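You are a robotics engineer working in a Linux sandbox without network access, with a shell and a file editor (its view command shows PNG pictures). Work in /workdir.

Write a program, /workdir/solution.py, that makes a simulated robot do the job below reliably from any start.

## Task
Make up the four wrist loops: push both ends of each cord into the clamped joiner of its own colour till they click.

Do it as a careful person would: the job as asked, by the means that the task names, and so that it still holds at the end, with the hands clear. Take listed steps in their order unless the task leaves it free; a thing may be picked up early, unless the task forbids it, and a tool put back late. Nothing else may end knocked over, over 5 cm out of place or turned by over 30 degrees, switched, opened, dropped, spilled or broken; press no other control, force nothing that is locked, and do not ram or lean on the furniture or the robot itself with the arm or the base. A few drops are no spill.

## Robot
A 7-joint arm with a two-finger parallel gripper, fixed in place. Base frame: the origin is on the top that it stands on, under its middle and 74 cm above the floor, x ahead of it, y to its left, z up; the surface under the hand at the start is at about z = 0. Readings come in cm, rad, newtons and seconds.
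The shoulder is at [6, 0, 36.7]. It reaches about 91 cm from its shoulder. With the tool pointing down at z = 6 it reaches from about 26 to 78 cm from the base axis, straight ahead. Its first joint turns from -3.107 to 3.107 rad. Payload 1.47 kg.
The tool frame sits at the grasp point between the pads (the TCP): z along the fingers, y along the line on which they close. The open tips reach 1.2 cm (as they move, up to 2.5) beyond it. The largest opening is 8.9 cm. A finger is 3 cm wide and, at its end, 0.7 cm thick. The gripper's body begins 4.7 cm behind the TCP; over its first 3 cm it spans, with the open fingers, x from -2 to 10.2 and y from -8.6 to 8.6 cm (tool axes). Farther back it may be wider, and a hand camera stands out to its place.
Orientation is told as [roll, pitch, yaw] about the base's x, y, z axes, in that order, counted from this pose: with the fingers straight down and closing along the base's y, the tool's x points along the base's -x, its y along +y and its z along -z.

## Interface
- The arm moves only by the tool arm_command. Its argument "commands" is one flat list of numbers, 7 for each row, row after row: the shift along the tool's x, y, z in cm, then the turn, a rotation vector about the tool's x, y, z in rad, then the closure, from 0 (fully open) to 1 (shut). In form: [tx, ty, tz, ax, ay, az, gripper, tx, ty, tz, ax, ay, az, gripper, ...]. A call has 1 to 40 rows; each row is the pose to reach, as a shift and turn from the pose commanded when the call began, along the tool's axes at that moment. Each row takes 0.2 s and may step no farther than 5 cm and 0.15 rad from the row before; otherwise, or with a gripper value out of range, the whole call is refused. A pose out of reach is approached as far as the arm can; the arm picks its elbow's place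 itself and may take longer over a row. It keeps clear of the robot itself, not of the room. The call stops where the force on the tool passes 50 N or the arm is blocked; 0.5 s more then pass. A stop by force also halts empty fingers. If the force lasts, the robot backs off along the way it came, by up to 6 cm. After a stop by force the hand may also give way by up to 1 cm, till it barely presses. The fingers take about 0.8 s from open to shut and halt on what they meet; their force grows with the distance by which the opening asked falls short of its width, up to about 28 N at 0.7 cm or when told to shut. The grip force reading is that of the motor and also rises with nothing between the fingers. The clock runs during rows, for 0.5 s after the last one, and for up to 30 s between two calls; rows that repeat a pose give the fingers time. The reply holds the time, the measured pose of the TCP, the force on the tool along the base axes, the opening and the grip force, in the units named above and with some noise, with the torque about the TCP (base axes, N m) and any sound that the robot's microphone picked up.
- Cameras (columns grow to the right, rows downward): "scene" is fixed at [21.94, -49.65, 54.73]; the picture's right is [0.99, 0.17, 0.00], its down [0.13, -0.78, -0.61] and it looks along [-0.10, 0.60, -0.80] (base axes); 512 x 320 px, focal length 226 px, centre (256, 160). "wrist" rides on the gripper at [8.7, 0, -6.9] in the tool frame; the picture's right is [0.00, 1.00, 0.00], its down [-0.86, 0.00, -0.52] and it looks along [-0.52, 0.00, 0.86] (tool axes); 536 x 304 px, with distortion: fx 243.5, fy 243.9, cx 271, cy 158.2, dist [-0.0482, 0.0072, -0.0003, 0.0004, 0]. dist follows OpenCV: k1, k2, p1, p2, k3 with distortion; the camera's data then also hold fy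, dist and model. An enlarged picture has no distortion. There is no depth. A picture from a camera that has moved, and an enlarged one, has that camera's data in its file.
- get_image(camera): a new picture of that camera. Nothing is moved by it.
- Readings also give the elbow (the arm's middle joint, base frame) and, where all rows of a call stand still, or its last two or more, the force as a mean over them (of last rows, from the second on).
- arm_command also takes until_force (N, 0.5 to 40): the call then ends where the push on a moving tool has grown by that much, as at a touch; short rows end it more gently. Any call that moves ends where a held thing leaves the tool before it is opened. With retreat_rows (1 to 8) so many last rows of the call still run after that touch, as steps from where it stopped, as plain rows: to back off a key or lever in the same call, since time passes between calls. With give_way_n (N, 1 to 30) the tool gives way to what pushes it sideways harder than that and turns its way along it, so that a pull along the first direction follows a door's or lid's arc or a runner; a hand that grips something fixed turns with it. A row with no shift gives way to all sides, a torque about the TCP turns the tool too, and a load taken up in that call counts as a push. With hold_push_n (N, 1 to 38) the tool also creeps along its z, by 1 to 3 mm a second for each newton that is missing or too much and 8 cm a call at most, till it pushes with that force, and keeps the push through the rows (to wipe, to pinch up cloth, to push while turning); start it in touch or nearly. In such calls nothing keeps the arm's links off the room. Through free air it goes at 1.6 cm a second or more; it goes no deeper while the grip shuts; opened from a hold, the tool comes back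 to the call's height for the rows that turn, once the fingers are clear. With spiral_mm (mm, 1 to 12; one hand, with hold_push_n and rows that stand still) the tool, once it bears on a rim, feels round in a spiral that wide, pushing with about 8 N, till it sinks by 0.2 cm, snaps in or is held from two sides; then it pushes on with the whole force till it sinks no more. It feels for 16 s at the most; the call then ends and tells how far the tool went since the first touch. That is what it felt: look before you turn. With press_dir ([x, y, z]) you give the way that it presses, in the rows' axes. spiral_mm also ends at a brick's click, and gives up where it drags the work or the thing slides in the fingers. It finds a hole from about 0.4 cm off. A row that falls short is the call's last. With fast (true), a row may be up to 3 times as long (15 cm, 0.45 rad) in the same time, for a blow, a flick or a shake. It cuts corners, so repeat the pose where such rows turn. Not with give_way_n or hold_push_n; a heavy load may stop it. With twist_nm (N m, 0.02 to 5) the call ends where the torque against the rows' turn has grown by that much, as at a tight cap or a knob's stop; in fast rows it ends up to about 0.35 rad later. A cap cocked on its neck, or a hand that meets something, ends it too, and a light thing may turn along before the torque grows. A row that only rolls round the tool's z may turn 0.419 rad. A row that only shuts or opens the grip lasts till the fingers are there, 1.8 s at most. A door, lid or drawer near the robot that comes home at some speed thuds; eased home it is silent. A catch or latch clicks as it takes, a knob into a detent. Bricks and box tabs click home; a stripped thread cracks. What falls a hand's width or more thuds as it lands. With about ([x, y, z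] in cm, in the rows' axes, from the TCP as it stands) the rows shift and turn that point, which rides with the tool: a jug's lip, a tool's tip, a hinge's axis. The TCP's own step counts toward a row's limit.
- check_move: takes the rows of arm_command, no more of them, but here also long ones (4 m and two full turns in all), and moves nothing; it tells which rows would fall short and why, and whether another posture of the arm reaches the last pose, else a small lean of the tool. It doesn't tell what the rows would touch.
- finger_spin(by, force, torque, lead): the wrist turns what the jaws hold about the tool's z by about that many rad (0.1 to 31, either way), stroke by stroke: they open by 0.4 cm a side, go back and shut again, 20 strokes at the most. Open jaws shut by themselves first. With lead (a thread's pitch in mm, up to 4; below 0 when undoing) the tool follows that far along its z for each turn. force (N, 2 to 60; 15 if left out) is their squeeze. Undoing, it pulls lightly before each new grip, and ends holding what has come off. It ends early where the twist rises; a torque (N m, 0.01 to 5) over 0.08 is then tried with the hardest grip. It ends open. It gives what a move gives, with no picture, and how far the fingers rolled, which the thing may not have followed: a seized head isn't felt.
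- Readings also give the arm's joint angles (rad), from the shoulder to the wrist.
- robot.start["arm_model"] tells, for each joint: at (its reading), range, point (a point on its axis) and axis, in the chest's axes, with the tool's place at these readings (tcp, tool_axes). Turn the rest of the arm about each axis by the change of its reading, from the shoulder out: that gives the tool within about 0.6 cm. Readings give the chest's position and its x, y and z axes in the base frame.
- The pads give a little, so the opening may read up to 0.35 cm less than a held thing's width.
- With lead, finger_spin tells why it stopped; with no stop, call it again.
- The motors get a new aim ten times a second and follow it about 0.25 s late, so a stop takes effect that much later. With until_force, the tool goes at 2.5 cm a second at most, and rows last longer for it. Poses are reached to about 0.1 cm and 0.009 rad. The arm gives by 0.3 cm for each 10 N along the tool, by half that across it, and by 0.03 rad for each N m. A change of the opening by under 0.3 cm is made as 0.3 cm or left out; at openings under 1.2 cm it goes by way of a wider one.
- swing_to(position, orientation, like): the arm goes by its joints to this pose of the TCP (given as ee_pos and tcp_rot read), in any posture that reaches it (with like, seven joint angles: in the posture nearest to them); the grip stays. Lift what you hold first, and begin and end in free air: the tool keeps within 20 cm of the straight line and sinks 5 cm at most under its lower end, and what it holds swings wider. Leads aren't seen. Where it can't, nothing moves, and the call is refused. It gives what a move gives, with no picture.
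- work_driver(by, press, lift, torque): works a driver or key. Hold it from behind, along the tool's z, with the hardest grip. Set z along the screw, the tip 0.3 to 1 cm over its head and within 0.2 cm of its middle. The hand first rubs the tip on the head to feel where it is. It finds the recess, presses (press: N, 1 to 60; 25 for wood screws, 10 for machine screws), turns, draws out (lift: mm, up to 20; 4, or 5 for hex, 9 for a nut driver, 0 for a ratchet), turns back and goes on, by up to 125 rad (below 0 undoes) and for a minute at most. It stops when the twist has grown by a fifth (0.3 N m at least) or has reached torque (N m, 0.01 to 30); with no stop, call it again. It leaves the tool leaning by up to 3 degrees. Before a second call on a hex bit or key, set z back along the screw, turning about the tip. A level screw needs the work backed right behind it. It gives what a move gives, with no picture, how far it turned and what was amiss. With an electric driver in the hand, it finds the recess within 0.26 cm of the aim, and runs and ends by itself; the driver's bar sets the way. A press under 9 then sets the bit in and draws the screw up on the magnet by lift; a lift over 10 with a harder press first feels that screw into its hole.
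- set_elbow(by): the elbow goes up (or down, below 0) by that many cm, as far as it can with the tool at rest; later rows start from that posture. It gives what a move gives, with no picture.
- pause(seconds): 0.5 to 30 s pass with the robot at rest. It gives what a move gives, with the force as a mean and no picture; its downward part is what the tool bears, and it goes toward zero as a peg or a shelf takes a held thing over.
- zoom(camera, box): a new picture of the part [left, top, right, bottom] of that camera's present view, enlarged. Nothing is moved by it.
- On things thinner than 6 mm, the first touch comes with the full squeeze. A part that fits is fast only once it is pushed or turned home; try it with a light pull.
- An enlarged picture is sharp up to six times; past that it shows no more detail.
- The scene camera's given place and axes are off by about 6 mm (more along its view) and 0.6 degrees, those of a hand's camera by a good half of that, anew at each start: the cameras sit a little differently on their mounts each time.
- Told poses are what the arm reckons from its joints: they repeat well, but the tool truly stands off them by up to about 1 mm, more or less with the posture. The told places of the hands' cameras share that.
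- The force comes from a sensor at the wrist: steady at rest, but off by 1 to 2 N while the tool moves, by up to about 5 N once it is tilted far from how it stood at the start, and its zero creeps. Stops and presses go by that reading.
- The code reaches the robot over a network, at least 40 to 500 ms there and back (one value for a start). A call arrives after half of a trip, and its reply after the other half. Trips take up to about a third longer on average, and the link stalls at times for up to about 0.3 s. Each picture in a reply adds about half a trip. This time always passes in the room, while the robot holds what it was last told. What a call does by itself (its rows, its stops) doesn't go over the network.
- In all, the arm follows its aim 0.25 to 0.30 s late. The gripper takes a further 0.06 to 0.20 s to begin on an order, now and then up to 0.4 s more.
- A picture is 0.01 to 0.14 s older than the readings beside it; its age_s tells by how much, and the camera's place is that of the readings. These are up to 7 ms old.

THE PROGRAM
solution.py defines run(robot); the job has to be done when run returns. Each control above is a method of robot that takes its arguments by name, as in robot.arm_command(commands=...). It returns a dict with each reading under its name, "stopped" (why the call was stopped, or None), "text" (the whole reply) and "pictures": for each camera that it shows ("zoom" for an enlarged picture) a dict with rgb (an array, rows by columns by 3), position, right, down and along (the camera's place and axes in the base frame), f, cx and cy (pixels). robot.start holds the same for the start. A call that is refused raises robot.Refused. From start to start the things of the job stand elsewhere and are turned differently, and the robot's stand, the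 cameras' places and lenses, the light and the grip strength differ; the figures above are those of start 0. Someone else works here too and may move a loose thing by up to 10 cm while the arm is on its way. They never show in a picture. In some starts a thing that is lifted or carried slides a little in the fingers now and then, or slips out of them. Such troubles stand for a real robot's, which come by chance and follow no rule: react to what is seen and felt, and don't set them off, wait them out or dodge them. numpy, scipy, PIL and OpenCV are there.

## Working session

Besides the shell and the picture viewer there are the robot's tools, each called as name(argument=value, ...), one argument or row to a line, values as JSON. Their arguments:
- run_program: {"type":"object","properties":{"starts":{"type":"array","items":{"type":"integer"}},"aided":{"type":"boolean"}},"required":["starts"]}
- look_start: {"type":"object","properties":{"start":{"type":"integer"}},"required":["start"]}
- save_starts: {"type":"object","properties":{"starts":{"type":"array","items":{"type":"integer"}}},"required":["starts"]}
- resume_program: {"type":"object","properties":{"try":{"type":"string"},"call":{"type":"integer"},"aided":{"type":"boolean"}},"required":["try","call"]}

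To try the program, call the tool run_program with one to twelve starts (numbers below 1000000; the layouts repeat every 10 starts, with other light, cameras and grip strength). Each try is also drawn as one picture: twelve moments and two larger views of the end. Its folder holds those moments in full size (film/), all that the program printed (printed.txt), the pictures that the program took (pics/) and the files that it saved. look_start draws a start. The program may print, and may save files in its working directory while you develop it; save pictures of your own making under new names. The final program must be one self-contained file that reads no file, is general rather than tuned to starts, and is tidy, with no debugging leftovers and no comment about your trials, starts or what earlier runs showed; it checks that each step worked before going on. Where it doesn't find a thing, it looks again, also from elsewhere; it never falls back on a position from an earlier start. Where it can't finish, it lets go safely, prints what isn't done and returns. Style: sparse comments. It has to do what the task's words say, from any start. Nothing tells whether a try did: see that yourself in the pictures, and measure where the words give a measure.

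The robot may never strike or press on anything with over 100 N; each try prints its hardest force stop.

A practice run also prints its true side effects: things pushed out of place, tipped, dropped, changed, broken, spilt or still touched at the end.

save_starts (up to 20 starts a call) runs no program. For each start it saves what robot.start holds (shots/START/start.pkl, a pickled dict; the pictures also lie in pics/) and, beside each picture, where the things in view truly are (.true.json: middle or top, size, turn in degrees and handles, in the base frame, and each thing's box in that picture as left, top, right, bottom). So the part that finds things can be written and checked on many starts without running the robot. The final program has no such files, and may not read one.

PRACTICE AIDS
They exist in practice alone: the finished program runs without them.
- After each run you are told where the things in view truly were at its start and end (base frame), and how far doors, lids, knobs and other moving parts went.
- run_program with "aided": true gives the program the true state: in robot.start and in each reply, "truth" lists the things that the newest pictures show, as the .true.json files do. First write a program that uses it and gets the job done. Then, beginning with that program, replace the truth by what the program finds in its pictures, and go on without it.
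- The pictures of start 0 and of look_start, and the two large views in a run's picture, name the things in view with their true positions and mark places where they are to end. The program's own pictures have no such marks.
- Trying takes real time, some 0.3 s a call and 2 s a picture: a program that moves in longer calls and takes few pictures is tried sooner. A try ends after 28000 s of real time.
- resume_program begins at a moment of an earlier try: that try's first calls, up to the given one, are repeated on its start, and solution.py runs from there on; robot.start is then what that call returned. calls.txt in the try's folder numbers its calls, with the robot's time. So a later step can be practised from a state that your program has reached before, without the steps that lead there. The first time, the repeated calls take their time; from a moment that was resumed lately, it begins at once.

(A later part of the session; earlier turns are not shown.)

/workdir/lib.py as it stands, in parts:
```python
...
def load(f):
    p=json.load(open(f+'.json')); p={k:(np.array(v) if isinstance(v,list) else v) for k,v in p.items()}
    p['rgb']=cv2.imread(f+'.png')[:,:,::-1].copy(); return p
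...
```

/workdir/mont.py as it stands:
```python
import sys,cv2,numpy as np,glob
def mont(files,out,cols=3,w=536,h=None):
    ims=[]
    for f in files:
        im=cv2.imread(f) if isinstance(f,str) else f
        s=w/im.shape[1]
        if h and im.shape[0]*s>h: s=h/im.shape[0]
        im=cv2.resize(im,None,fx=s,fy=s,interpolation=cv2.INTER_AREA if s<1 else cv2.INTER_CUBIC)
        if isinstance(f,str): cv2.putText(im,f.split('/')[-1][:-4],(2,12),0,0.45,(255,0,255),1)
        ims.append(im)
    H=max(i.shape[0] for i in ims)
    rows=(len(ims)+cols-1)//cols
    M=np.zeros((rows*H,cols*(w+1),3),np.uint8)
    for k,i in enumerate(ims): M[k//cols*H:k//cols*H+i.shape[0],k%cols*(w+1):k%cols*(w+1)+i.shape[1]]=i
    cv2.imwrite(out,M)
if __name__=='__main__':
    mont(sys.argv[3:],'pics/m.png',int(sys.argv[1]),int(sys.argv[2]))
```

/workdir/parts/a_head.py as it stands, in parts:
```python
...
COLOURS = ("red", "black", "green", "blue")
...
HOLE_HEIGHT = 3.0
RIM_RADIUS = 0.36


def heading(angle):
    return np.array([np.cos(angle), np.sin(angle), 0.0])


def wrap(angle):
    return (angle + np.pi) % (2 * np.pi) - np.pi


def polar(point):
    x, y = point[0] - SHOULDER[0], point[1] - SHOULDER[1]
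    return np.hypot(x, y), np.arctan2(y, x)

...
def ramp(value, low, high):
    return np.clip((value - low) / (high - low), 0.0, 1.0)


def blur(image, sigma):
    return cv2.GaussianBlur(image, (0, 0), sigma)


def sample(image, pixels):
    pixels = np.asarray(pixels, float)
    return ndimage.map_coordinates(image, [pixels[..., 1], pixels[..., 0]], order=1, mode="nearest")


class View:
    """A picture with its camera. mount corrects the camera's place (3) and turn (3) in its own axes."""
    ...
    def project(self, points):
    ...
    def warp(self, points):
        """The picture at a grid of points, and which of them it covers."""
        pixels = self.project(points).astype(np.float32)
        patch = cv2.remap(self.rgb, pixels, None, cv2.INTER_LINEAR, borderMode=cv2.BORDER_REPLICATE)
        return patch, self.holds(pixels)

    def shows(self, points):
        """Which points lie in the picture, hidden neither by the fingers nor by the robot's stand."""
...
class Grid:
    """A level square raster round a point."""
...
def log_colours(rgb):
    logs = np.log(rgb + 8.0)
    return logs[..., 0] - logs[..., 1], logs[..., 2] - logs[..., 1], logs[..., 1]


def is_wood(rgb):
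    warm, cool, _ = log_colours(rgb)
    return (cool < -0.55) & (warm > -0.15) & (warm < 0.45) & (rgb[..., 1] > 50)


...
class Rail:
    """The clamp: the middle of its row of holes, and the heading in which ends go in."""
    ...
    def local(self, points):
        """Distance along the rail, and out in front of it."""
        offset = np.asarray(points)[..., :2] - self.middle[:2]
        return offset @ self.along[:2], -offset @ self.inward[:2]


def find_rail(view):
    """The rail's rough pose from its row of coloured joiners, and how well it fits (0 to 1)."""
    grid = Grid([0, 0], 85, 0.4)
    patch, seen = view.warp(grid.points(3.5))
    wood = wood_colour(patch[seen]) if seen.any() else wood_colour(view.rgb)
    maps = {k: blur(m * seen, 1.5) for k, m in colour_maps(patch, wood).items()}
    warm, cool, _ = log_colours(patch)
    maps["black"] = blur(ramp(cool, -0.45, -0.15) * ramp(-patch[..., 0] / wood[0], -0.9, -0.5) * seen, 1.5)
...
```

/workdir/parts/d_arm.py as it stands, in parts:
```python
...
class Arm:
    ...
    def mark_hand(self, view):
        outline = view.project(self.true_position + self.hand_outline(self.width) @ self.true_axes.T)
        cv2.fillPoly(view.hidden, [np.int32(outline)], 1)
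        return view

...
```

View /workdir/pics/m.png

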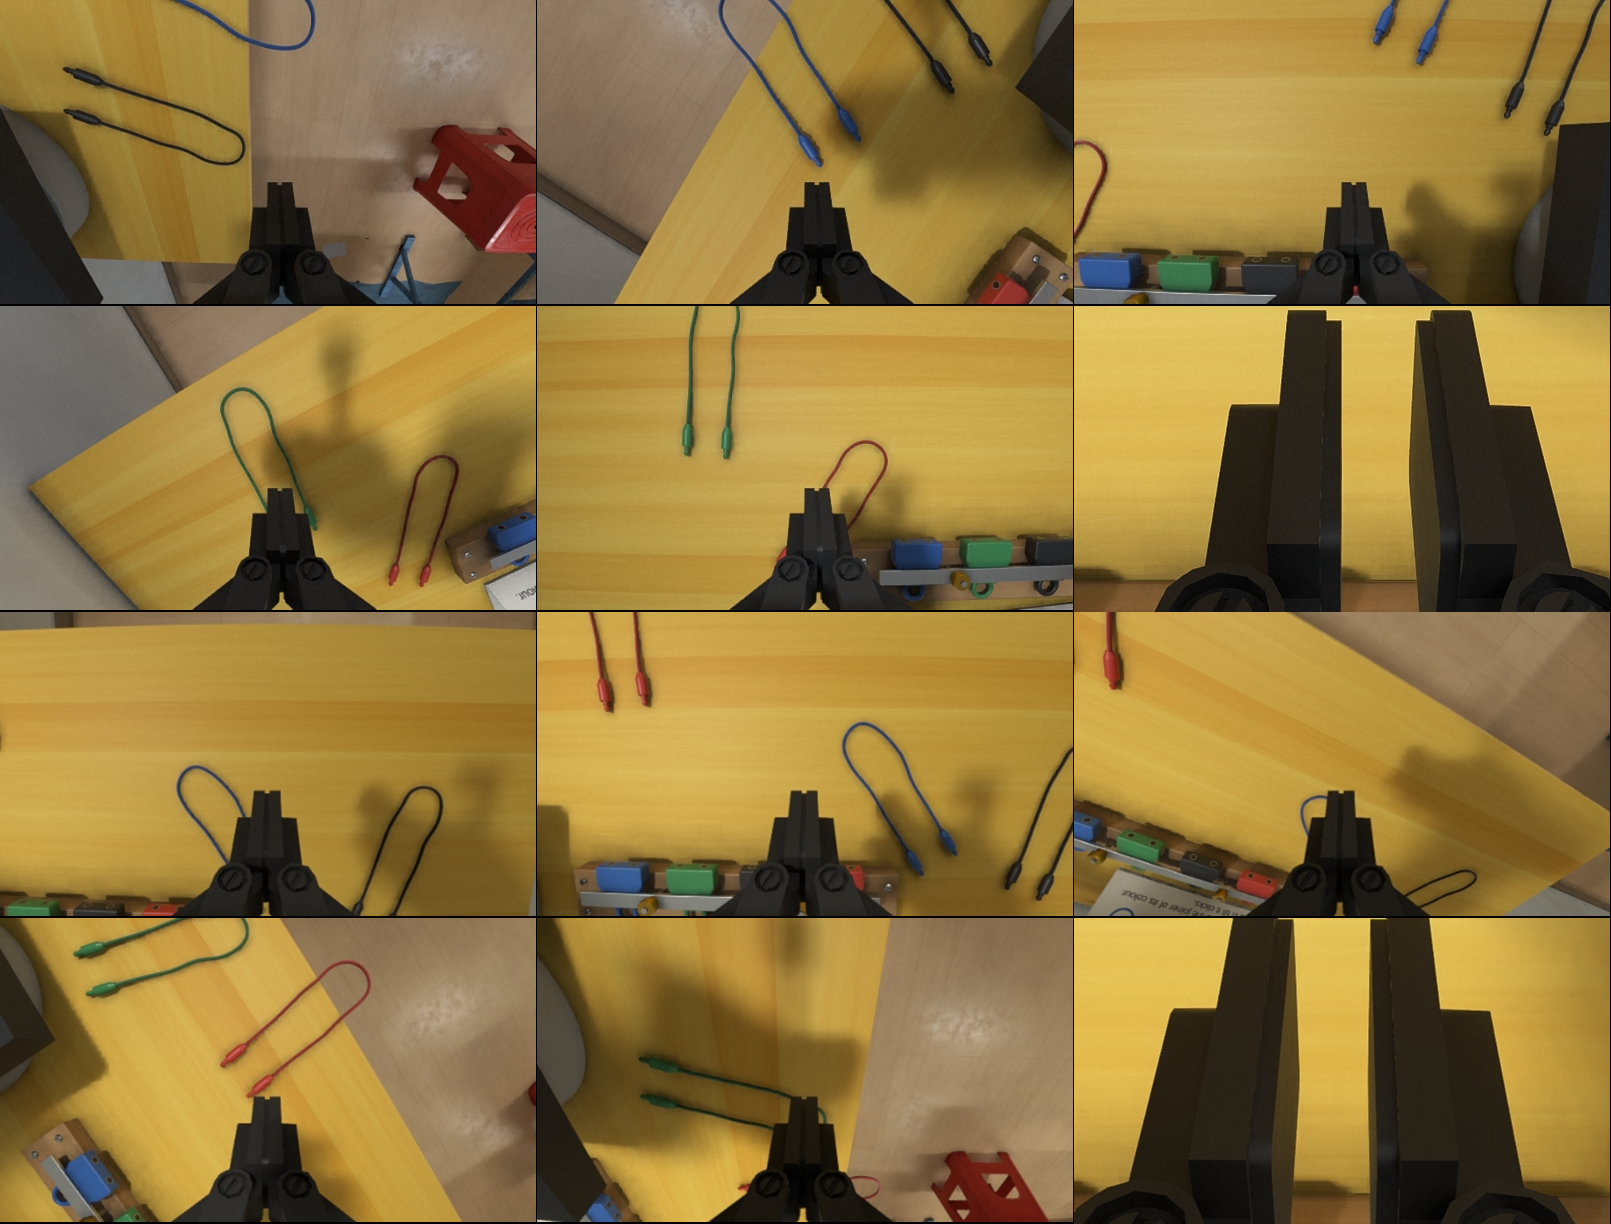

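```bash
cd /workdir && ls shots/0 shots/0/pics && python3 -c "import matplotlib; print(matplotlib.__version__)"; cat shots/0/pics/*scene.true.json | head -c 5000
```

```text
shots/0:
pics
start.pkl

shots/0/pics:
000_scene.json
000_scene.png
000_scene.true.json
000_wrist.json
000_wrist.png
000_wrist.true.json
{"time_s": 0.0, "things": [{"name": "red loop cord", "centre": [54.7, -23.6, 0.3], "corners": [[50.2, -16.6, 0.5], [55.0, -30.1, 0.2], [58.2, -28.9, 0.2], [54.4, -15.3, 0.5]], "top_z": 0.5, "box": [380, 201, 425, 262]}, {"name": "red cord end", "centre": [49.7, -15.0, 0.5], "size": [1.0, 1.0, 3.5], "yaw": 17.0, "tilt": 90, "foot_top_z": [0.0, 1.0], "box": [375, 193, 382, 204]}, {"name": "red cord end", "centre": [54.0, -13.7, 0.5], "size": [1.0, 1.0, 3.5], "yaw": 17.0, "tilt": 90, "foot_top_z": [0.0, 1.0], "box": [389, 190, 397, 202]}, {"name": "black loop cord", "centre": [9.7, -29.6, 0.2], "corners": [[6.8, -35.7, 0.2], [9.7, -36.4, 0.2], [13.4, -22.1, 0.5], [9.1, -21.3, 0.5]], "top_z": 0.5, "box": [202, 196, 242, 254]}, {"name": "black cord end", "centre": [9.4, -19.7, 0.5], "size": [1.0, 1.0, 3.5], "yaw": -11.0, "tilt": 90, "foot_top_z": [0.0, 1.0], "box": [226, 185, 233, 196]}, {"name": "black cord end", "centre": [13.7, -20.5, 0.5], "size": [1.0, 1.0, 3.5], "yaw": -11.0, "tilt": 90, "foot_top_z": [0.0, 1.0], "box": [241, 190, 247, 201]}, {"name": "green loop cord", "centre": [78.5, -14.5, 0.3], "corners": [[76.9, -21.1, 0.2], [79.9, -21.2, 0.2], [80.6, -6.5, 0.5], [76.2, -6.5, 0.5]], "top_z": 0.5, "box": [470, 185, 512, 241]}, {"name": "green cord end", "centre": [76.2, -4.9, 0.5], "size": [1.0, 1.0, 3.5], "yaw": 1.0, "tilt": 90, "foot_top_z": [0.0, 1.0], "box": [465, 175, 473, 186]}, {"name": "green cord end", "centre": [80.6, -4.8, 0.5], "size": [1.0, 1.0,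 3.5], "yaw": 1.0, "tilt": 90, "foot_top_z": [0.0, 1.0], "box": [482, 177, 490, 188]}, {"name": "blue loop cord", "centre": [19.1, -14.6, 0.3], "corners": [[17.9, -21.2, 0.2], [20.8, -21.1, 0.2], [21.3, -6.6, 0.5], [16.9, -6.6, 0.5]], "top_z": 0.5, "box": [256, 158, 278, 204]}]}Traceback (most recent call last):
  File "<string>", line 1, in <module>
    import matplotlib; print(matplotlib.__version__)
    ^^^^^^^^^^^^^^^^^
ModuleNotFoundError: No module named 'matplotlib'
```

```bash
cd /workdir && python3 mont.py 3 512 shots/{0,1,2,3,4,5,6,7,8,9}/pics/000_scene.png
```

```text
(no output)
```

View /workdir/pics/m.png

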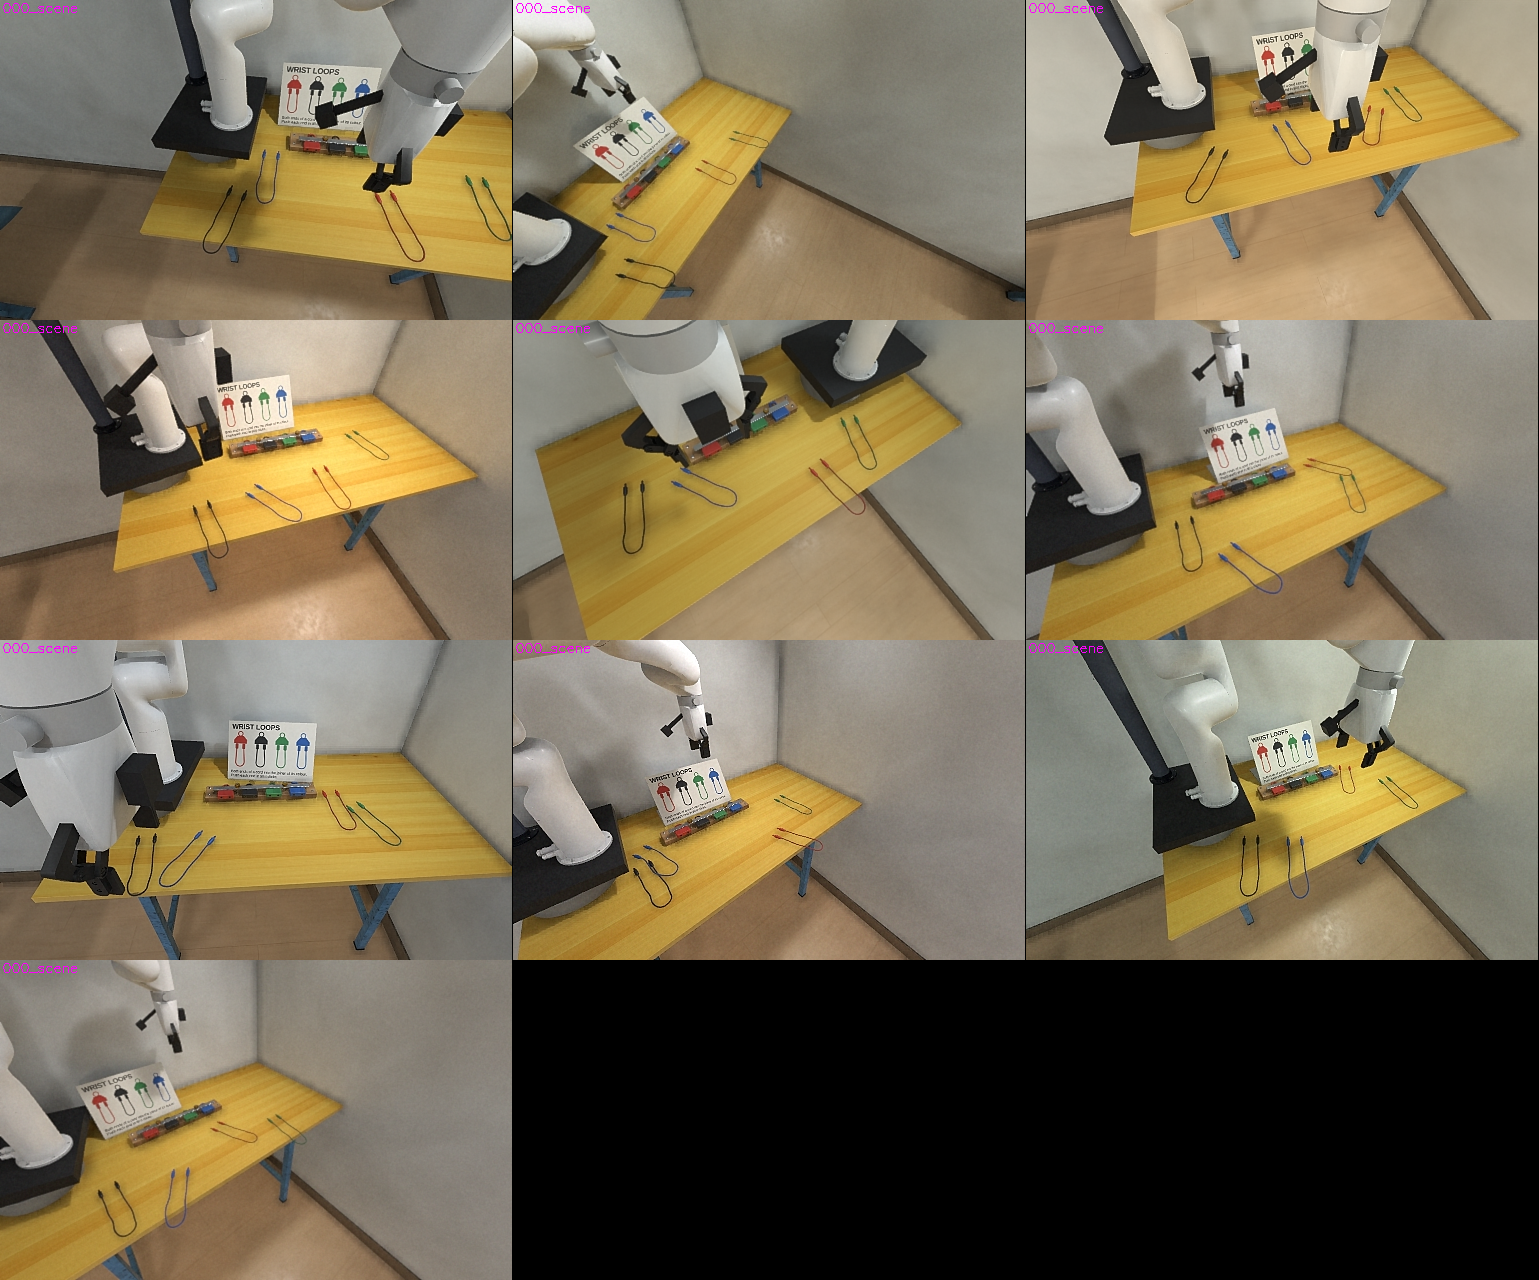

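```bash
cd /workdir && cat > t_map.py <<'E'
import json,glob,numpy as np,cv2
from mont import mont
ims=[]
for L in range(10):
    T={}
    for s in (L,L+10,L+20):
        for f in glob.glob(f'shots/{s}/pics/*.true.json'):
            for t in json.load(open(f))['things']:
                T[(t['name'],tuple(np.round(np.array(t['centre'])/2)))]=t
    im=np.full((480,500,3),255,np.uint8); S=4.5
    P=lambda p:(int((p[0]+20)*S),int((25-p[1])*S))
    cv2.rectangle(im,P((-13.5,-13)),P((14,21)),(120,120,120),-1)
    for r in(22,72): cv2.circle(im,P((6,0)),int(r*S),(200,200,200),1)
    C={'red':(0,0,255),'black':(0,0,0),'green':(0,160,0),'blue':(255,0,0)}
    out=[]
    for t in T.values():
        c=C.get(t['name'].split()[0],(0,140,255))
        if 'cord end' in t['name']:
            a=np.radians(t['yaw']+90); d=np.array([np.cos(a),np.sin(a)]); p=np.array(t['centre'][:2])
            cv2.line(im,P(p-1.75*d),P(p+1.75*d),c,3); out.append((t['name'][:3],*p,t['yaw']+90))
        elif 'corners' in t: cv2.polylines(im,[np.int32([P(p) for p in t['corners']])],True,c,1)
        else: cv2.circle(im,P(t['centre']),6,c,-1); 
    cv2.putText(im,str(L),(5,470),0,1,(0,0,0),2); ims.append(im)
    print(L,sorted(set(t['name'] for t in T.values())) if L==0 else '',[(n,float(x),float(y),a) for n,x,y,a in out])
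mont(ims,'pics/m.png',4,400)
E
python3 t_map.py
```

```text
0 ['black cord end', 'black loop cord', 'blue cord end', 'blue loop cord', 'green cord end', 'green loop cord', 'red cord end', 'red loop cord'] [('red', 49.7, -15.0, 107.0), ('red', 54.0, -13.7, 107.0), ('bla', 9.4, -19.7, 79.0), ('bla', 13.7, -20.5, 79.0), ('gre', 76.2, -4.9, 91.0), ('gre', 80.6, -4.8, 91.0), ('blu', 16.9, -5.0, 90.0), ('blu', 21.3, -4.9, 90.0)]
1  [('red', 47.8, -20.9, 87.0), ('red', 52.2, -21.2, 87.0), ('bla', 5.9, -20.8, 102.0), ('bla', 10.2, -19.9, 102.0), ('gre', 67.8, -25.9, 95.0), ('gre', 72.2, -25.5, 95.0), ('blu', 15.8, -5.7, 93.0), ('blu', 20.2, -5.4, 93.0)]
2  [('red', 64.8, -6.9, 58.0), ('bla', 11.3, -14.8, 63.0), ('bla', 15.2, -16.8, 63.0), ('gre', 75.0, 0.8, 94.0), ('blu', 31.4, -9.4, 103.0), ('blu', 35.7, -8.4, 103.0), ('red', 68.6, -9.3, 58.0)]
3  [('red', 47.7, -26.3, 80.0), ('red', 52.0, -27.1, 80.0), ('bla', 6.7, -23.0, 90.0), ('bla', 11.1, -23.0, 90.0), ('gre', 71.6, -16.5, 95.0), ('gre', 76.0, -16.1, 95.0), ('blu', 23.5, -25.6, 115.0), ('blu', 27.5, -23.7, 115.0)]
4  [('red', 25.9, -25.6, 190.0), ('red', 25.2, -21.3, 190.0), ('bla', 5.4, -72.4, 162.0), ('bla', 6.8, -68.2, 162.0), ('gre', 16.5, -8.0, 165.0), ('blu', 10.6, -60.0, 215.0), ('blu', 8.0, -56.5, 215.0), ('gre', 17.6, -3.7, 165.0)]
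5  [('red', 67.7, -2.5, 126.0), ('red', 71.2, 0.1, 126.0), ('blu', 26.0, -25.3, 113.0), ('blu', 30.1, -23.5, 113.0), ('bla', 17.8, -8.2, 87.0), ('bla', 22.2, -8.4, 87.0), ('gre', 73.9, -14.9, 63.0), ('gre', 77.9, -16.9, 63.0)]
6  [('red', 56.9, 6.8, 102.0), ('red', 61.2, 7.8, 102.0), ('bla', 4.2, -18.6, 105.0), ('bla', 8.5, -17.4, 105.0), ('gre', 64.0, -0.1, 120.0), ('gre', 67.6, 2.1, 122.0), ('blu', 20.1, -15.0, 67.0), ('blu', 24.2, -16.7, 67.0)]
7  [('red', 58.7, -21.9, 118.0), ('red', 62.6, -19.8, 118.0), ('bla', 14.3, -7.5, 99.0), ('gre', 74.0, -3.4, 104.0), ('gre', 78.3, -2.4, 104.0)]
8  [('red', 60.7, 5.4, 59.0), ('bla', 13.0, -15.5, 70.0), ('gre', 70.9, -9.9, 87.0), ('gre', 75.3, -10.1, 87.0), ('red', 64.5, 3.2, 59.0), ('bla', 8.9, -14.0, 70.0), ('blu', 21.6, -20.2, 68.0)]
9  [('red', 53.5, -0.9, 127.0), ('red', 57.0, 1.7, 127.0), ('bla', 16.1, -13.2, 107.0), ('bla', 20.3, -11.9, 107.0), ('gre', 74.9, -5.5, 100.0), ('blu', 35.8, -15.1, 72.0), ('gre', 79.2, -4.7, 100.0), ('blu', 40.0, -16.4, 72.0)]
```

View /workdir/pics/m.png

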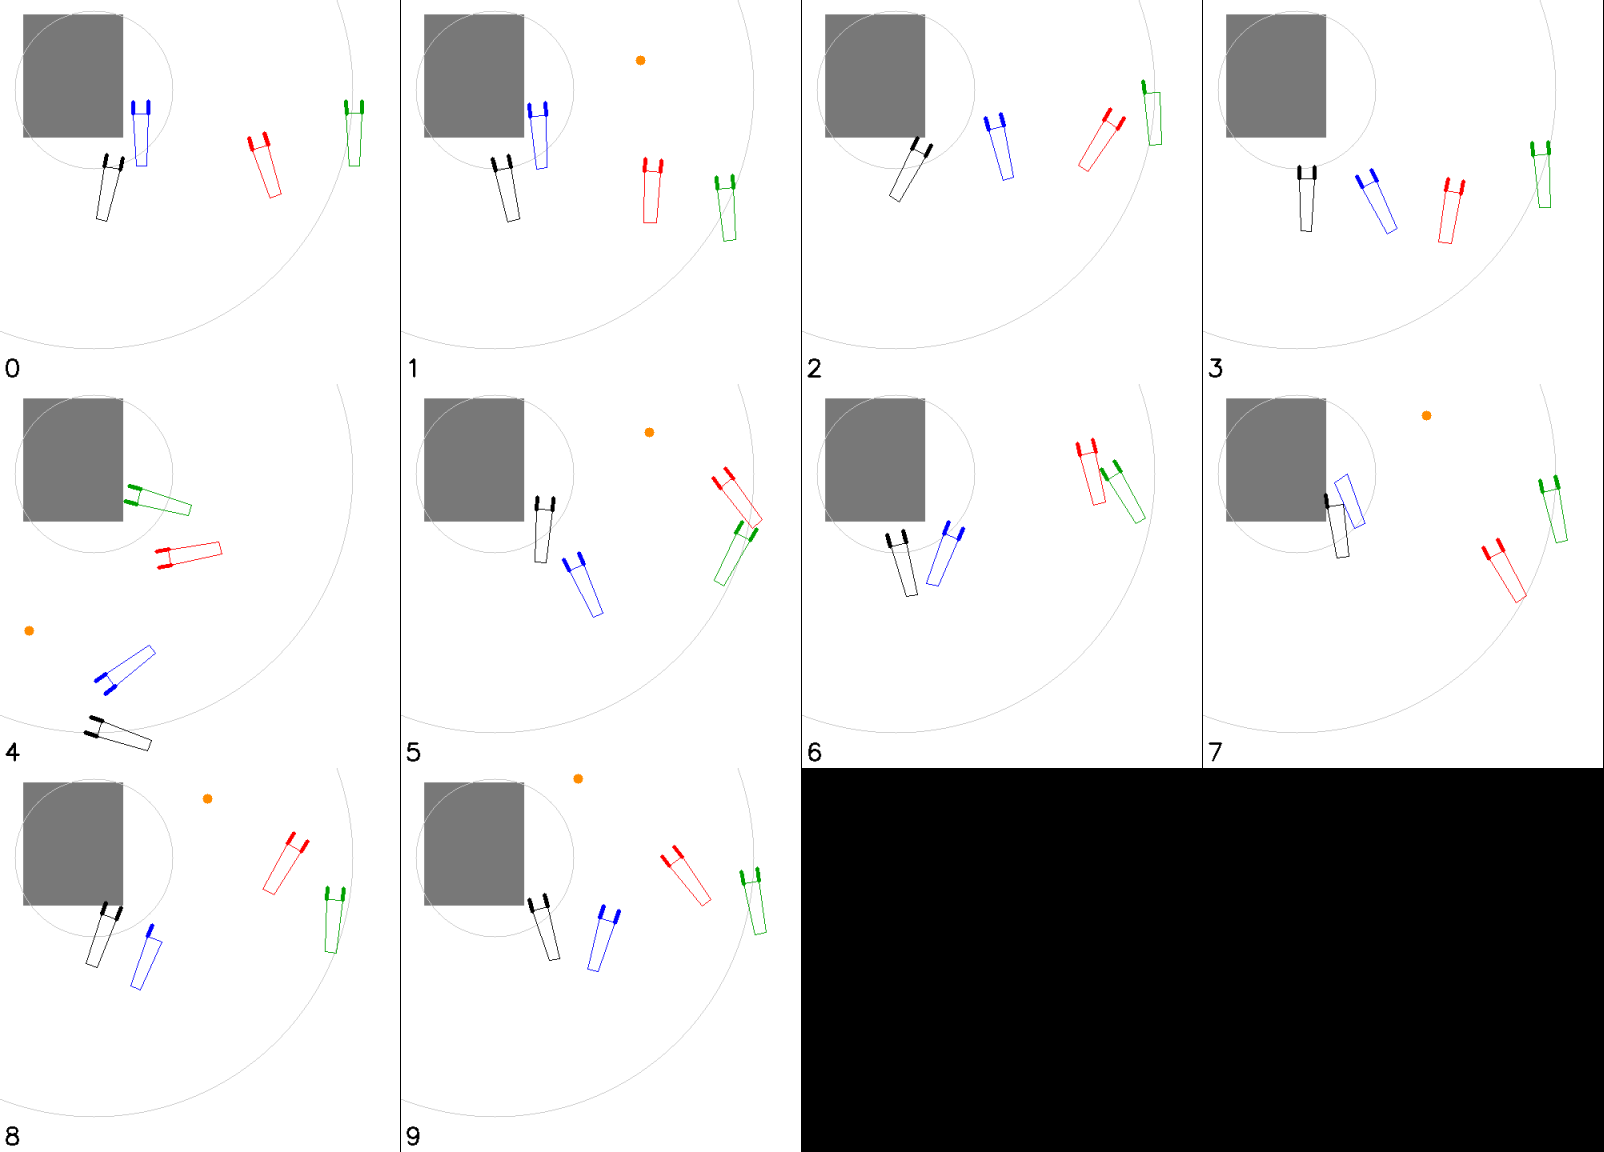

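```bash
cd /workdir && cat > dev.py <<'E'
import pickle,sys,glob,time,cv2,numpy as np
from mont import mont
np.set_printoptions(precision=2,suppress=True,linewidth=170)
def code(*parts):
    G={}
    src=''.join(open(f).read() for f in sorted(glob.glob('parts/[a-e]_*.py')))
    open('/tmp/all.py','w').write(src)
    exec(compile(src,'/tmp/all.py','exec'),G); return G
E
cat > t_col.py <<'E'
from dev import *
globals().update(code())
ims=[]
for s in (28,14,27,5,16,21):
    D=pickle.load(open(f'runs/014_start{s}/dbg.pkl','rb'))
    row={}
    for n,who,p,T in D['pics'][-5:]:
        v=View(p,D['state']['mount'])
        for t in T:
            if 'end' in t['name']:
                c=np.array(t['centre']); a=np.radians(t['yaw']+90)
                g=c+heading(a)*np.arange(-3.5,3,.05)[None,:,None]+heading(a+np.pi/2)*np.arange(-1.6,1.6,.05)[:,None,None]
                patch,seen=v.warp(g)
                px=v.project(c)
                if seen.all() and not(px[1]>170 and abs(px[0]-270)<70):
                    row.setdefault(t['name'],[]).append(np.uint8(patch[...,::-1]))
                    print(s,t['name'][:5],np.median(patch[27:38,50:80].reshape(-1,3),0),np.median(patch[:8].reshape(-1,3),0))
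    r=[x for k in sorted(row) for x in row[k][:2]]
    ims+=r+[r[0]*0]*(8-len(r))
mont(ims,'pics/m.png',8,200)
E
python3 t_col.py | awk 'NR%3==0'
```

```text
28 black [55.21 56.11 58.12] [133.88 106.47  44.41]
28 blue  [ 58.08  85.33 137.78] [173.25 139.29  63.73]
28 blue  [ 51.86  81.69 138.42] [171.5  136.88  58.4 ]
28 green [ 74.98 123.66  85.8 ] [192.47 160.48  80.8 ]
14 red c [152.84  56.6   44.52] [207.16 161.23  70.44]
14 blue  [32.22 48.14 72.7 ] [107.18  83.21  31.39]
14 red c [180.43  74.23  63.09] [203.94 157.13  67.14]
14 green [ 54.82 103.86  60.01] [198.19 160.66  68.75]
27 black [46.65 45.84 42.35] [191.01 156.59  63.23]
27 blue  [33.12 50.21 75.81] [162.64 131.29  50.97]
27 red c [224.65 102.78  88.29] [254.34 221.09 118.26]
27 red c [252.74 135.08 119.43] [254.47 230.83 111.42]
5 black [40.91 36.08 31.89] [149.95 114.83  47.03]
5 black [40.36 35.53 31.84] [139.52 105.72  42.19]
5 blue  [ 82.4  112.02 165.86] [235.12 178.62  76.64]
5 green [ 70.51 121.1   70.6 ] [239.75 187.    82.84]
5 blue  [ 83.49 113.27 167.09] [237.27 179.16  70.41]
16 black [31.09 31.21 29.58] [144.25 119.37  48.55]
16 blue  [ 39.11  63.29 101.08] [127.45 106.42  45.77]
16 blue  [ 47.67  75.09 122.34] [155.85 131.8   58.62]
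16 green [50.5  94.97 61.25] [146.41 127.09  56.82]
21 black [46.64 47.71 46.85] [161.91 132.98  57.85]
21 red c [170.58  69.07  62.16] [223.78 197.96 102.91]
21 blue  [ 38.66  60.37 102.4 ] [126.75 106.8   48.69]
21 green [ 87.06 157.12 110.92] [234.08 201.42 100.85]
21 red c [200.47  93.2   89.49] [223.7  196.28  98.26]
```

View /workdir/pics/m.png

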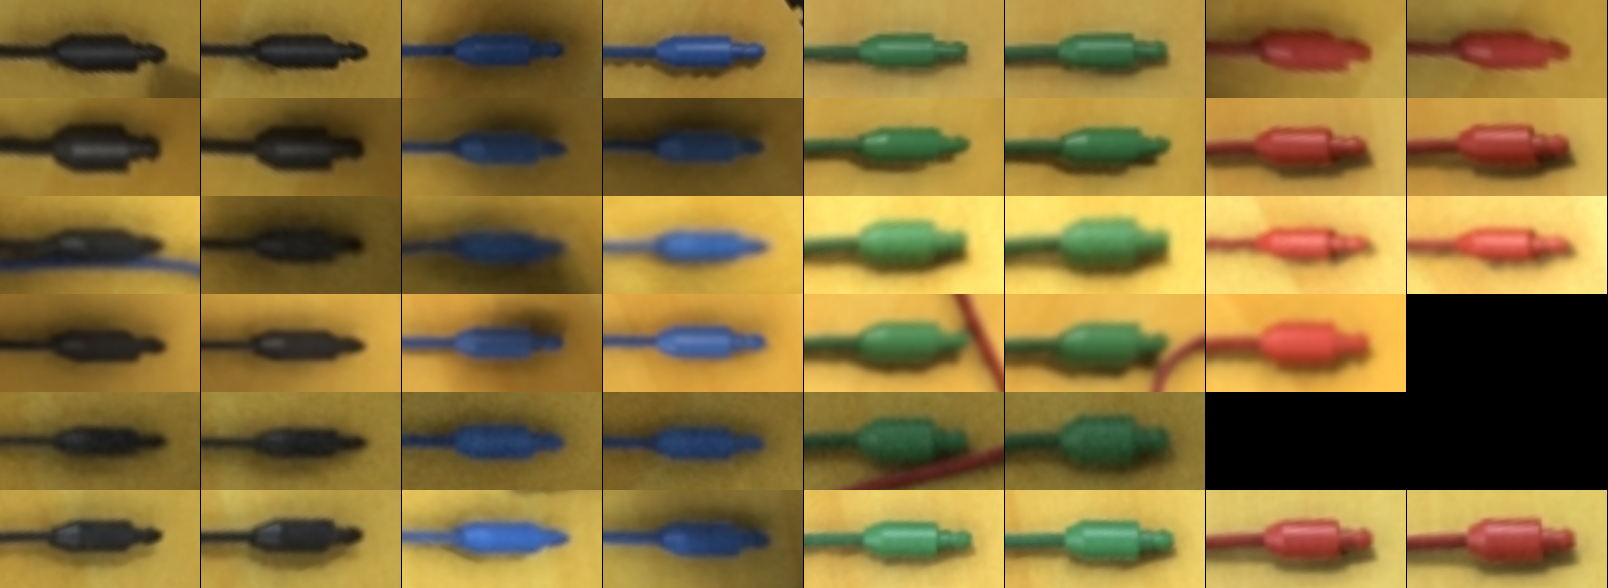

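```bash
cd /workdir && for r in 005 006 007 008 009 010; do echo $r $(ls runs/${r}_start0/pics/*.png | xargs -n1 basename | tr '\n' ' '); done; python3 mont.py 3 536 $(ls runs/005_start0/pics/*.png | tail -9)
```

```text
005 000_scene.png 000_wrist.png 005_zoom.png 008_zoom.png 010_zoom.png 013_zoom.png 017_zoom.png 022_zoom.png 026_zoom.png 033_zoom.png
006 010_zoom.png 013_zoom.png 017_zoom.png 022_zoom.png 027_zoom.png 034_zoom.png 040_zoom.png
007 030_zoom.png 032_zoom.png 034_zoom.png 039_zoom.png 044_zoom.png 049_zoom.png 056_zoom.png 061_zoom.png 065_zoom.png 066_scene.png
008 026_zoom.png
009 014_zoom.png
010 000_scene.png 000_wrist.png
```

View /workdir/pics/m.png

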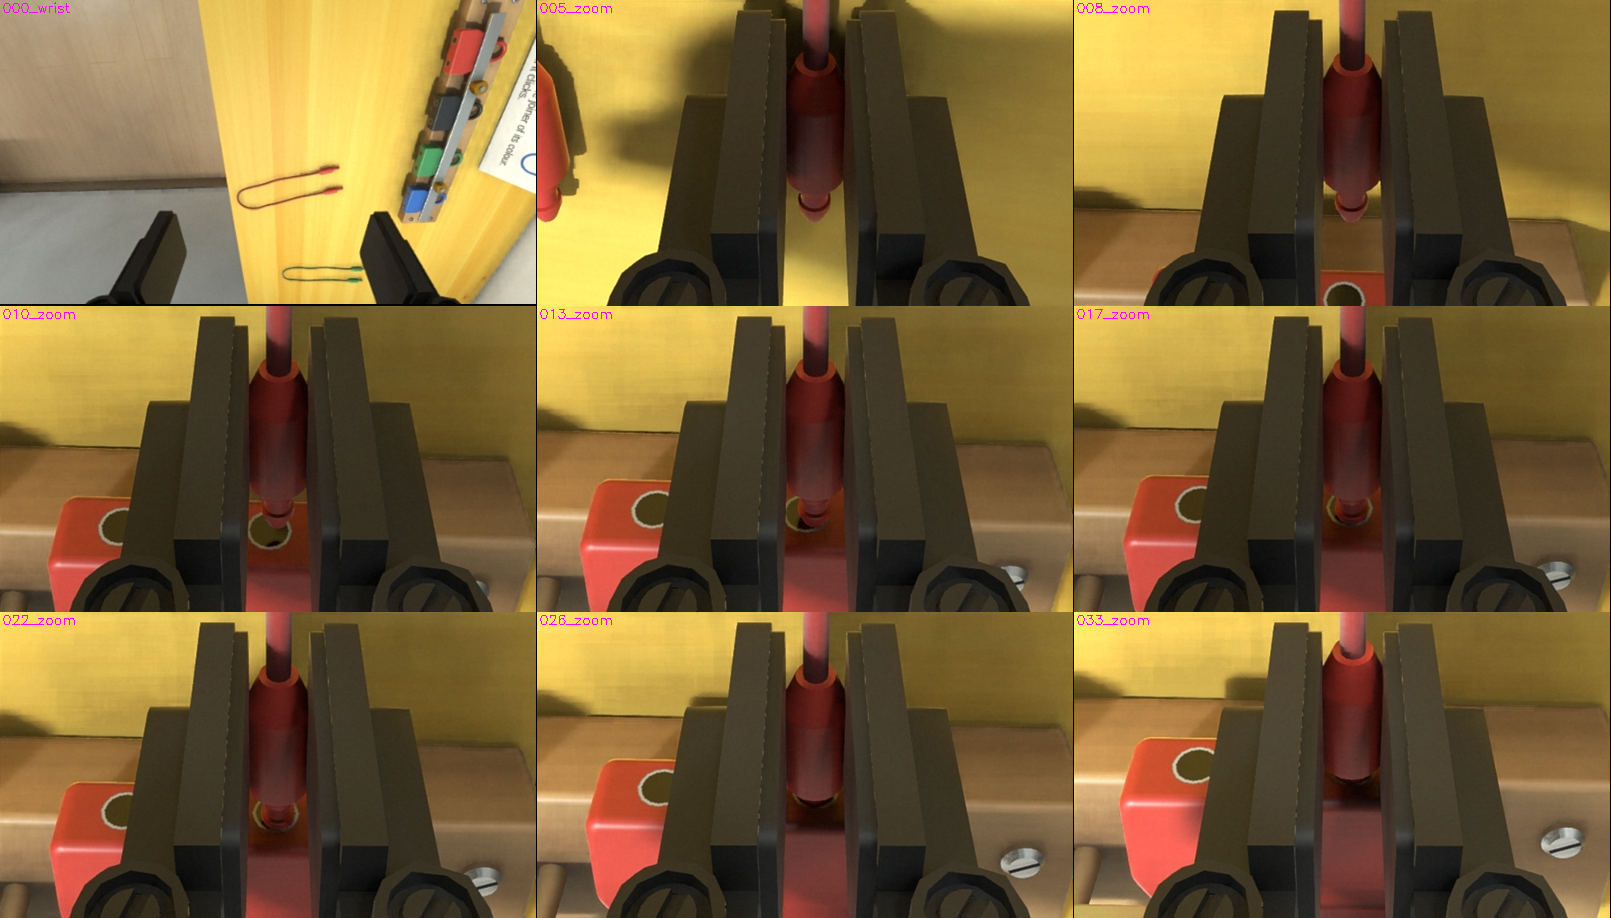

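```bash
cd /workdir && cat > parts/c_cords.py <<'E'


def disc(radius):
    size = 2 * int(radius) + 1
    return cv2.getStructuringElement(cv2.MORPH_ELLIPSE, (size, size))


def weighted_blur(image, weight, sigma):
    return blur(image * weight[..., None], sigma) / (blur(weight, sigma)[..., None] + 1e-6)


def tint(rgb, wood):
    """A pixel's hue against that of the wood round it, which shadows leave alone."""
    return np.stack(log_colours(rgb)[:2], -1) - np.stack(log_colours(wood)[:2], -1)


def colour_index(hue, blueness):
    angle = np.degrees(np.arctan2(hue[..., 1], hue[..., 0]))
    return np.select([abs(angle) < 72, abs(angle) > 135, blueness > 0.12], [0, 2, 3], 1)


class Plug:
    """A cord's end: its middle, and the heading in which its pin points."""

    def __init__(self, x, y, yaw):
        self.middle = np.array([x, y, PLUG_RADIUS])
        self.yaw = yaw

    def local(self, points):
        offset = np.asarray(points)[..., :2] - self.middle[:2]
        return offset @ heading(self.yaw)[:2], offset @ heading(self.yaw + np.pi / 2)[:2]

    def place(self, ahead, aside):
        return self.middle + np.multiply.outer(ahead, heading(self.yaw)) + np.multiply.outer(aside, heading(self.yaw + np.pi / 2))


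def silhouette(points, eye, middle, axis, softness):
    """How far (0 to 1) the sight lines from eye through points meet a plug with its cord."""
    rays = points - eye
    rays /= np.linalg.norm(rays, axis=-1, keepdims=True)
    slant = rays @ axis
    offset = eye - middle
    nearest = offset - rays * ((rays @ offset - slant * (axis @ offset)) / (1 - slant ** 2))[..., None]
    ahead = nearest @ axis
    aside = np.linalg.norm(nearest - ahead[..., None] * axis, axis=-1)
    gaps = np.hypot((ahead[..., None] - PROFILE[0]) * (np.sqrt(1 - slant ** 2) / np.maximum(abs(slant), 0.3))[..., None],
                    aside[..., None]) - PROFILE[1]
    return ramp(-gaps.min(-1), -softness, softness)


class Sight:
    """What one picture shows of the table round a point: thin things, cords and plugs by colour."""

    def __init__(self, view, rail, centre, half, step=0.1):
        self.view, self.grid = view, Grid(centre, half, step)
        points = self.grid.points(PLUG_RADIUS)
        patch, _ = view.warp(points)
        self.seen = view.shows(points) & (np.linalg.norm(points - view.position, axis=-1) < SIGHT_RANGE)
        wood = np.uint8(is_wood(patch) & self.seen)
        wood = cv2.morphologyEx(wood, cv2.MORPH_OPEN, disc(0.15 / step))
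        self.table = (cv2.morphologyEx(wood, cv2.MORPH_CLOSE, disc(1.5 / step)) > 0) & self.seen & ~rail.covers(points)
        ground = weighted_blur(patch, np.float32(cv2.erode(wood, disc(0.15 / step))), 0.8 / step)
        hue = tint(patch, ground)
        self.thing = np.float32(ramp(np.linalg.norm(hue, axis=-1), 0.15, 0.6) * self.table)
        marks = np.dstack([hue, np.log((patch[..., 2] + 8) / (ground[..., 2] + 8))])
        marks = weighted_blur(marks, self.thing * np.sum(hue ** 2, -1), 0.2 / step)
        self.colour = colour_index(marks[..., :2], marks[..., 2])
        self.patch = patch

    def at(self, image, points):
        return sample(np.float32(image), self.grid.pixels(points))

    def covers(self, points, margin=0.5):
        inner = cv2.erode(np.uint8(self.seen), disc(margin / self.grid.step), borderValue=0)
        return self.at(inner, points) > 0.5

    def cords(self):
        """Points on the middle lines of cords, as rows of x, y, heading and colour index."""
        step = self.grid.step
        smooth = blur(self.thing, 0.22 / step)
        xx, yy, xy = (cv2.Sobel(smooth, cv2.CV_32F, *order) / 4 for order in ((2, 0), (0, 2), (1, 1)))
        across = 0.5 * np.arctan2(-2 * xy, yy - xx)
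        rows, columns = np.nonzero((smooth > 0.22) & (cv2.erode(np.uint8(self.table), disc(0.6 / step)) > 0))
        pixels, across = np.stack([columns, rows], -1), across[rows, columns]
        normal = np.stack([np.cos(across), np.sin(across)], -1)
        height = smooth[rows, columns]
        crest = height >= np.maximum(sample(smooth, pixels + normal), sample(smooth, pixels - normal))
        found = np.column_stack([self.grid.origin + step * pixels, across + np.pi / 2, self.colour[rows, columns]])[crest]
        pieces, _ = ndimage.label((smooth > 0.22) & self.table, np.ones((3, 3)))
        piece = pieces[rows, columns][crest]
        found = found[np.bincount(piece, minlength=1)[piece] * step > 2.0]
        return found[np.sort(np.unique(np.round(found[:, :2] / 0.3), axis=0, return_index=True)[1])]

    def fit_plug(self, guess):
        """The plug pose near guess that matches the picture best, and its misfit."""
        ahead, aside = np.meshgrid(np.arange(-2.3, 2.5, 0.1), np.arange(-1.1, 1.15, 0.1))
        points = guess.place(ahead.ravel(), aside.ravel())
        own = self.at(self.colour, guess.middle[None])[0].round()
        shown = self.at(self.thing, points)
        weight = np.where((self.at(self.colour == own, points) < 0.5) & (shown > 0.3), 0.3, 1.0) * self.at(self.seen, points)
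        softness = 0.04 + np.linalg.norm(guess.middle - self.view.position) / self.view.focal[0]

        def misses(pose):
            model = silhouette(points, self.view.position, Plug(*pose).middle, heading(pose[2]), softness)
            return (model - shown) * weight

        best = least_squares(misses, [*guess.middle[:2], guess.yaw], diff_step=1e-4, x_scale=[1, 1, 0.5], max_nfev=12)
        return Plug(*best.x), np.mean(best.fun ** 2)

    def plugs(self):
        """All plugs that show whole, as (colour index, plug)."""
        step = self.grid.step
        bulk = blur(self.thing, 0.45 / step)
        rows, columns = np.nonzero((bulk > 0.6) & (bulk == cv2.dilate(bulk, disc(0.6 / step))))
        found = []
        yaws, shifts = (a.ravel() for a in np.meshgrid(np.arange(0, 2 * np.pi, 0.13), np.arange(-0.4, 1.0, 0.2)))
        for row, column in sorted(zip(rows, columns), key=lambda rc: -bulk[rc])[:30]:
            blob = self.grid.place(row, column, PLUG_RADIUS)
            trials = [Plug(*(blob + shift * heading(yaw))[:2], yaw) for yaw, shift in zip(yaws, shifts)]
            probes = np.array([trial.place(*PROBES[:2]) for trial in trials])
            score = (self.at(self.thing, probes) - (PROBES[2] < 0)) @ PROBES[2]
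            plug, misfit = self.fit_plug(trials[np.argmax(score)])
            whole = self.at(self.table, plug.place(*PROBES[:2])).mean() > 0.85
            plug.info = (score.max(), misfit, whole)
            if whole and misfit < 0.1 and all(np.linalg.norm(plug.middle - other.middle) > 0.8 for _, other in found):
                found.append((self.colour[row, column], plug))
        return found
E
python3 - <<'E'
import re
s=open('/workdir/parts/a_head.py').read()
s=s.replace('''RIM_RADIUS = 0.36
''','''RIM_RADIUS = 0.36

PLUG_RADIUS = 0.5
PLUG_TIP = 1.75
SIGHT_RANGE = 48.0
# A plug's radius along its axis, from the cord behind it to the pin's tip.
STATIONS = np.arange(-2.6, PLUG_TIP + 0.01, 0.075)
PROFILE = STATIONS, np.interp(STATIONS, [-1.76, -1.74, -1.15, 0.64, 0.66, 1.4, 1.75], [0.17, 0.31, 0.5, 0.5, 0.26, 0.28, 0.1])
# Spots (ahead, aside, weight) that a plug covers (+) or leaves bare (-).
PROBES = np.array([(a, b, 1) for a in (-1.1, -0.55, 0, 0.5) for b in (-0.3, 0.3)]
                  + [(a, 0, 2) for a in (-3.0, -2.5, -2.0, 1.0, 1.4)]
                  + [(a, b, -1) for a in (-2.4, -1.0, 0.2, 1.5) for b in (-0.9, 0.9)]
                  + [(a, b, -1) for a in (2.3, 2.8) for b in (-0.3, 0, 0.3)]).T
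''')
s=s.replace('''        return offset @ self.along[:2], -offset @ self.inward[:2]
''','''        return offset @ self.along[:2], -offset @ self.inward[:2]

    def distance(self, points):
        """Level distance from the clamp's board."""
        along, out = self.local(points)
        return np.hypot(np.maximum(abs(along) - 17.5, 0), np.maximum(abs(out + 2.7) - 3.2, 0))

    def covers(self, points):
        return self.distance(points) < 0.1
''')
s=s.replace('''    return (cool < -0.55) & (warm > -0.15) & (warm < 0.45) & (rgb[..., 1] > 50)''','''    glaring = (rgb[..., 1] > 225) & (cool < -0.25)
    return ((cool < -0.55) | glaring) & (warm > -0.05) & (warm < 0.45) & (rgb[..., 1] > 35)''')
open('/workdir/parts/a_head.py','w').write(s)
E
cat >> dev.py <<'E'
BGR=[(0,0,255),(0,0,0),(0,200,0),(255,80,0)]
def draw(S,cords,plugs,truth=None):
    im=np.ascontiguousarray(np.uint8(np.clip(S.patch*np.where(S.table,1,np.where(S.seen,.55,.2))[...,None],0,255))[...,::-1])
    P=lambda p:tuple(int(round(x)) for x in S.grid.pixels(p))
    for c in cords: cv2.circle(im,P(c[:2]+[0,.7]),1,BGR[int(c[3])],-1)
    for k,p in plugs:
        cv2.arrowedLine(im,P(p.place(-1.75,0.)),P(p.place(1.75,0.)),(255,255,255),1,tipLength=.25); cv2.circle(im,P(p.middle),22,BGR[k],1)
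    r,c=np.nonzero(S.seen)
    if len(r): im=im[r.min():r.max()+1,c.min():c.max()+1]
    return np.ascontiguousarray(im[::-1])
E
cat > t_sight.py <<'E'
from dev import *
globals().update(code())
class FakeArm(Arm):
    def __init__(s,p,w=0):
        v=View(p); s.width=w
        ca=np.array([[0,1,0],[-.857,0,-.515],[-.515,0,.857]]).T
        s.true_axes=v.axes@ca.T; s.true_position=v.position-s.true_axes@[8.7,0,-6.9]
ims=[]
for s in sys.argv[1:]:
    D=pickle.load(open(f'runs/014_start{s}/dbg.pkl','rb'))
    rail=Rail(*D['state']['rail'])
    for n,who,p,T in D['pics'][-5:]:
        v=FakeArm(p).mark_hand(View(p,D['state']['mount']))
        c=v.position-v.axes[:,2]*v.position[2]/v.axes[2,2]
        t0=time.time(); S=Sight(v,rail,c,30); t1=time.time(); C=S.cords(); t2=time.time(); PL=S.plugs(); t3=time.time()
        ends=[t for t in T if 'end' in t['name']]
        used=set()
        for k,pl in PL:
            d=[np.linalg.norm(np.array(t['centre'])-pl.middle) for t in ends] or [9]
            i=int(np.argmin(d))
            if d[i]>1.5: print(s,n,'FALSE',k,pl.middle,pl.info); continue
            t=ends[i]; used.add(i)
            print(s,n,COLOURS[k],'' if t['name'].startswith(COLOURS[k]) else 'WRONGCOL',np.array(pl.local(t['centre'])),round(np.degrees(wrap(pl.yaw-np.radians(t['yaw']+90)))),np.array(pl.info[:2])*[1,100])
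        for i,t in enumerate(ends):
            if i not in used and S.covers(np.array([t['centre']]),2)[0]: print(s,n,'MISSED',t['name'],t['centre'])
        ims.append(draw(S,C,PL))
print(t1-t0,t2-t1,t3-t2)
mont(ims,'pics/m.png',5,380,420)
E
python3 t_sight.py 28 14 27
```

```text
28 24 black  [ 0.03 -0.1 ] 0 [28.9   2.83]
28 24 black  [ 0.09 -0.05] 0 [29.56  2.36]
28 27 blue  [0.14 0.  ] -1 [32.    4.47]
28 27 blue  [ 0.16 -0.04] -1 [32.    4.58]
28 27 blue WRONGCOL [ 0.18 -0.01] 0 [30.13  1.63]
28 27 black  [0.04 0.02] 0 [30.42  1.56]
28 30 blue  [-0.    0.03] 0 [32.    3.92]
28 30 black  [0.17 0.01] 0 [29.62  2.25]
28 30 MISSED blue cord end [25.7, -21.9, 0.5]
28 36 green  [-0.01 -0.04] 0 [29.86  1.  ]
28 36 green  [-0.02 -0.03] 0 [29.45  0.82]
14 28 blue  [-0.05 -0.01] 0 [32.    4.27]
14 28 red  [0.08 0.04] 1 [31.43  0.86]
14 28 blue WRONGCOL [ 0.24 -0.04] 1 [29.86  4.44]
14 28 red  [0.19 0.02] 0 [31.34  0.82]
14 28 black  [ 0.19 -0.06] 1 [29.07  4.79]
14 31 red  [ 0.1  -0.01] 1 [31.73  1.32]
14 34 green  [-0.01  0.06] 0 [31.78  1.17]
14 34 red  [0.05 0.11] 0 [29.65  0.45]
14 34 green  [0.01 0.11] 0 [31.61  1.09]
14 37 green  [-0.04  0.09] 1 [29.    1.39]
14 37 green  [-0.02  0.03] 0 [30.68  0.71]
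27 25 FALSE 1 [ 19.72 -12.74   0.5 ] (np.float64(29.004563748836517), np.float64(0.06534950185602932), np.True_)
27 25 black  [-0.17 -0.09] 176 [28.95  2.96]
27 28 black  [ 0.31 -0.15] -3 [30.95  3.9 ]
27 28 FALSE 1 [ 18.98 -10.85   0.5 ] (np.float64(31.093347132205963), np.float64(0.03155239151282788), np.True_)
27 28 black  [0.29 0.01] 0 [29.63  2.94]
27 28 FALSE 3 [ 20.35 -13.65   0.5 ] (np.float64(28.67610591650009), np.float64(0.07614622044465097), np.True_)
27 31 blue  [-0.01 -0.05] 0 [31.9   4.77]
27 31 black  [ 0.33 -0.09] -6 [30.93  6.24]
27 31 black  [0.26 0.05] 0 [27.78  2.07]
27 31 MISSED red cord end [58.7, -21.9, 0.5]
27 34 green  [0.06 0.14] -1 [27.59  3.73]
27 34 green  [0.17 0.12] 0 [26.91  3.91]
27 34 red  [-0.    0.02] 1 [30.42  0.44]
27 34 red  [0.01 0.06] 1 [30.62  0.46]
27 34 FALSE 3 [ 19.21 -14.04   0.5 ] (np.float64(28.75793895125389), np.float64(0.08314517522224925), np.True_)
27 37 red  [0.01 0.15] 0 [31.43  0.4 ]
27 37 red  [0.05 0.1 ] 0 [31.12  0.33]
27 37 green  [0.16 0.08] -1 [25.57  4.49]
27 37 MISSED green cord end [74.0, -3.4, 0.5]
0.17252659797668457 0.0059087276458740234 0.11997842788696289
```

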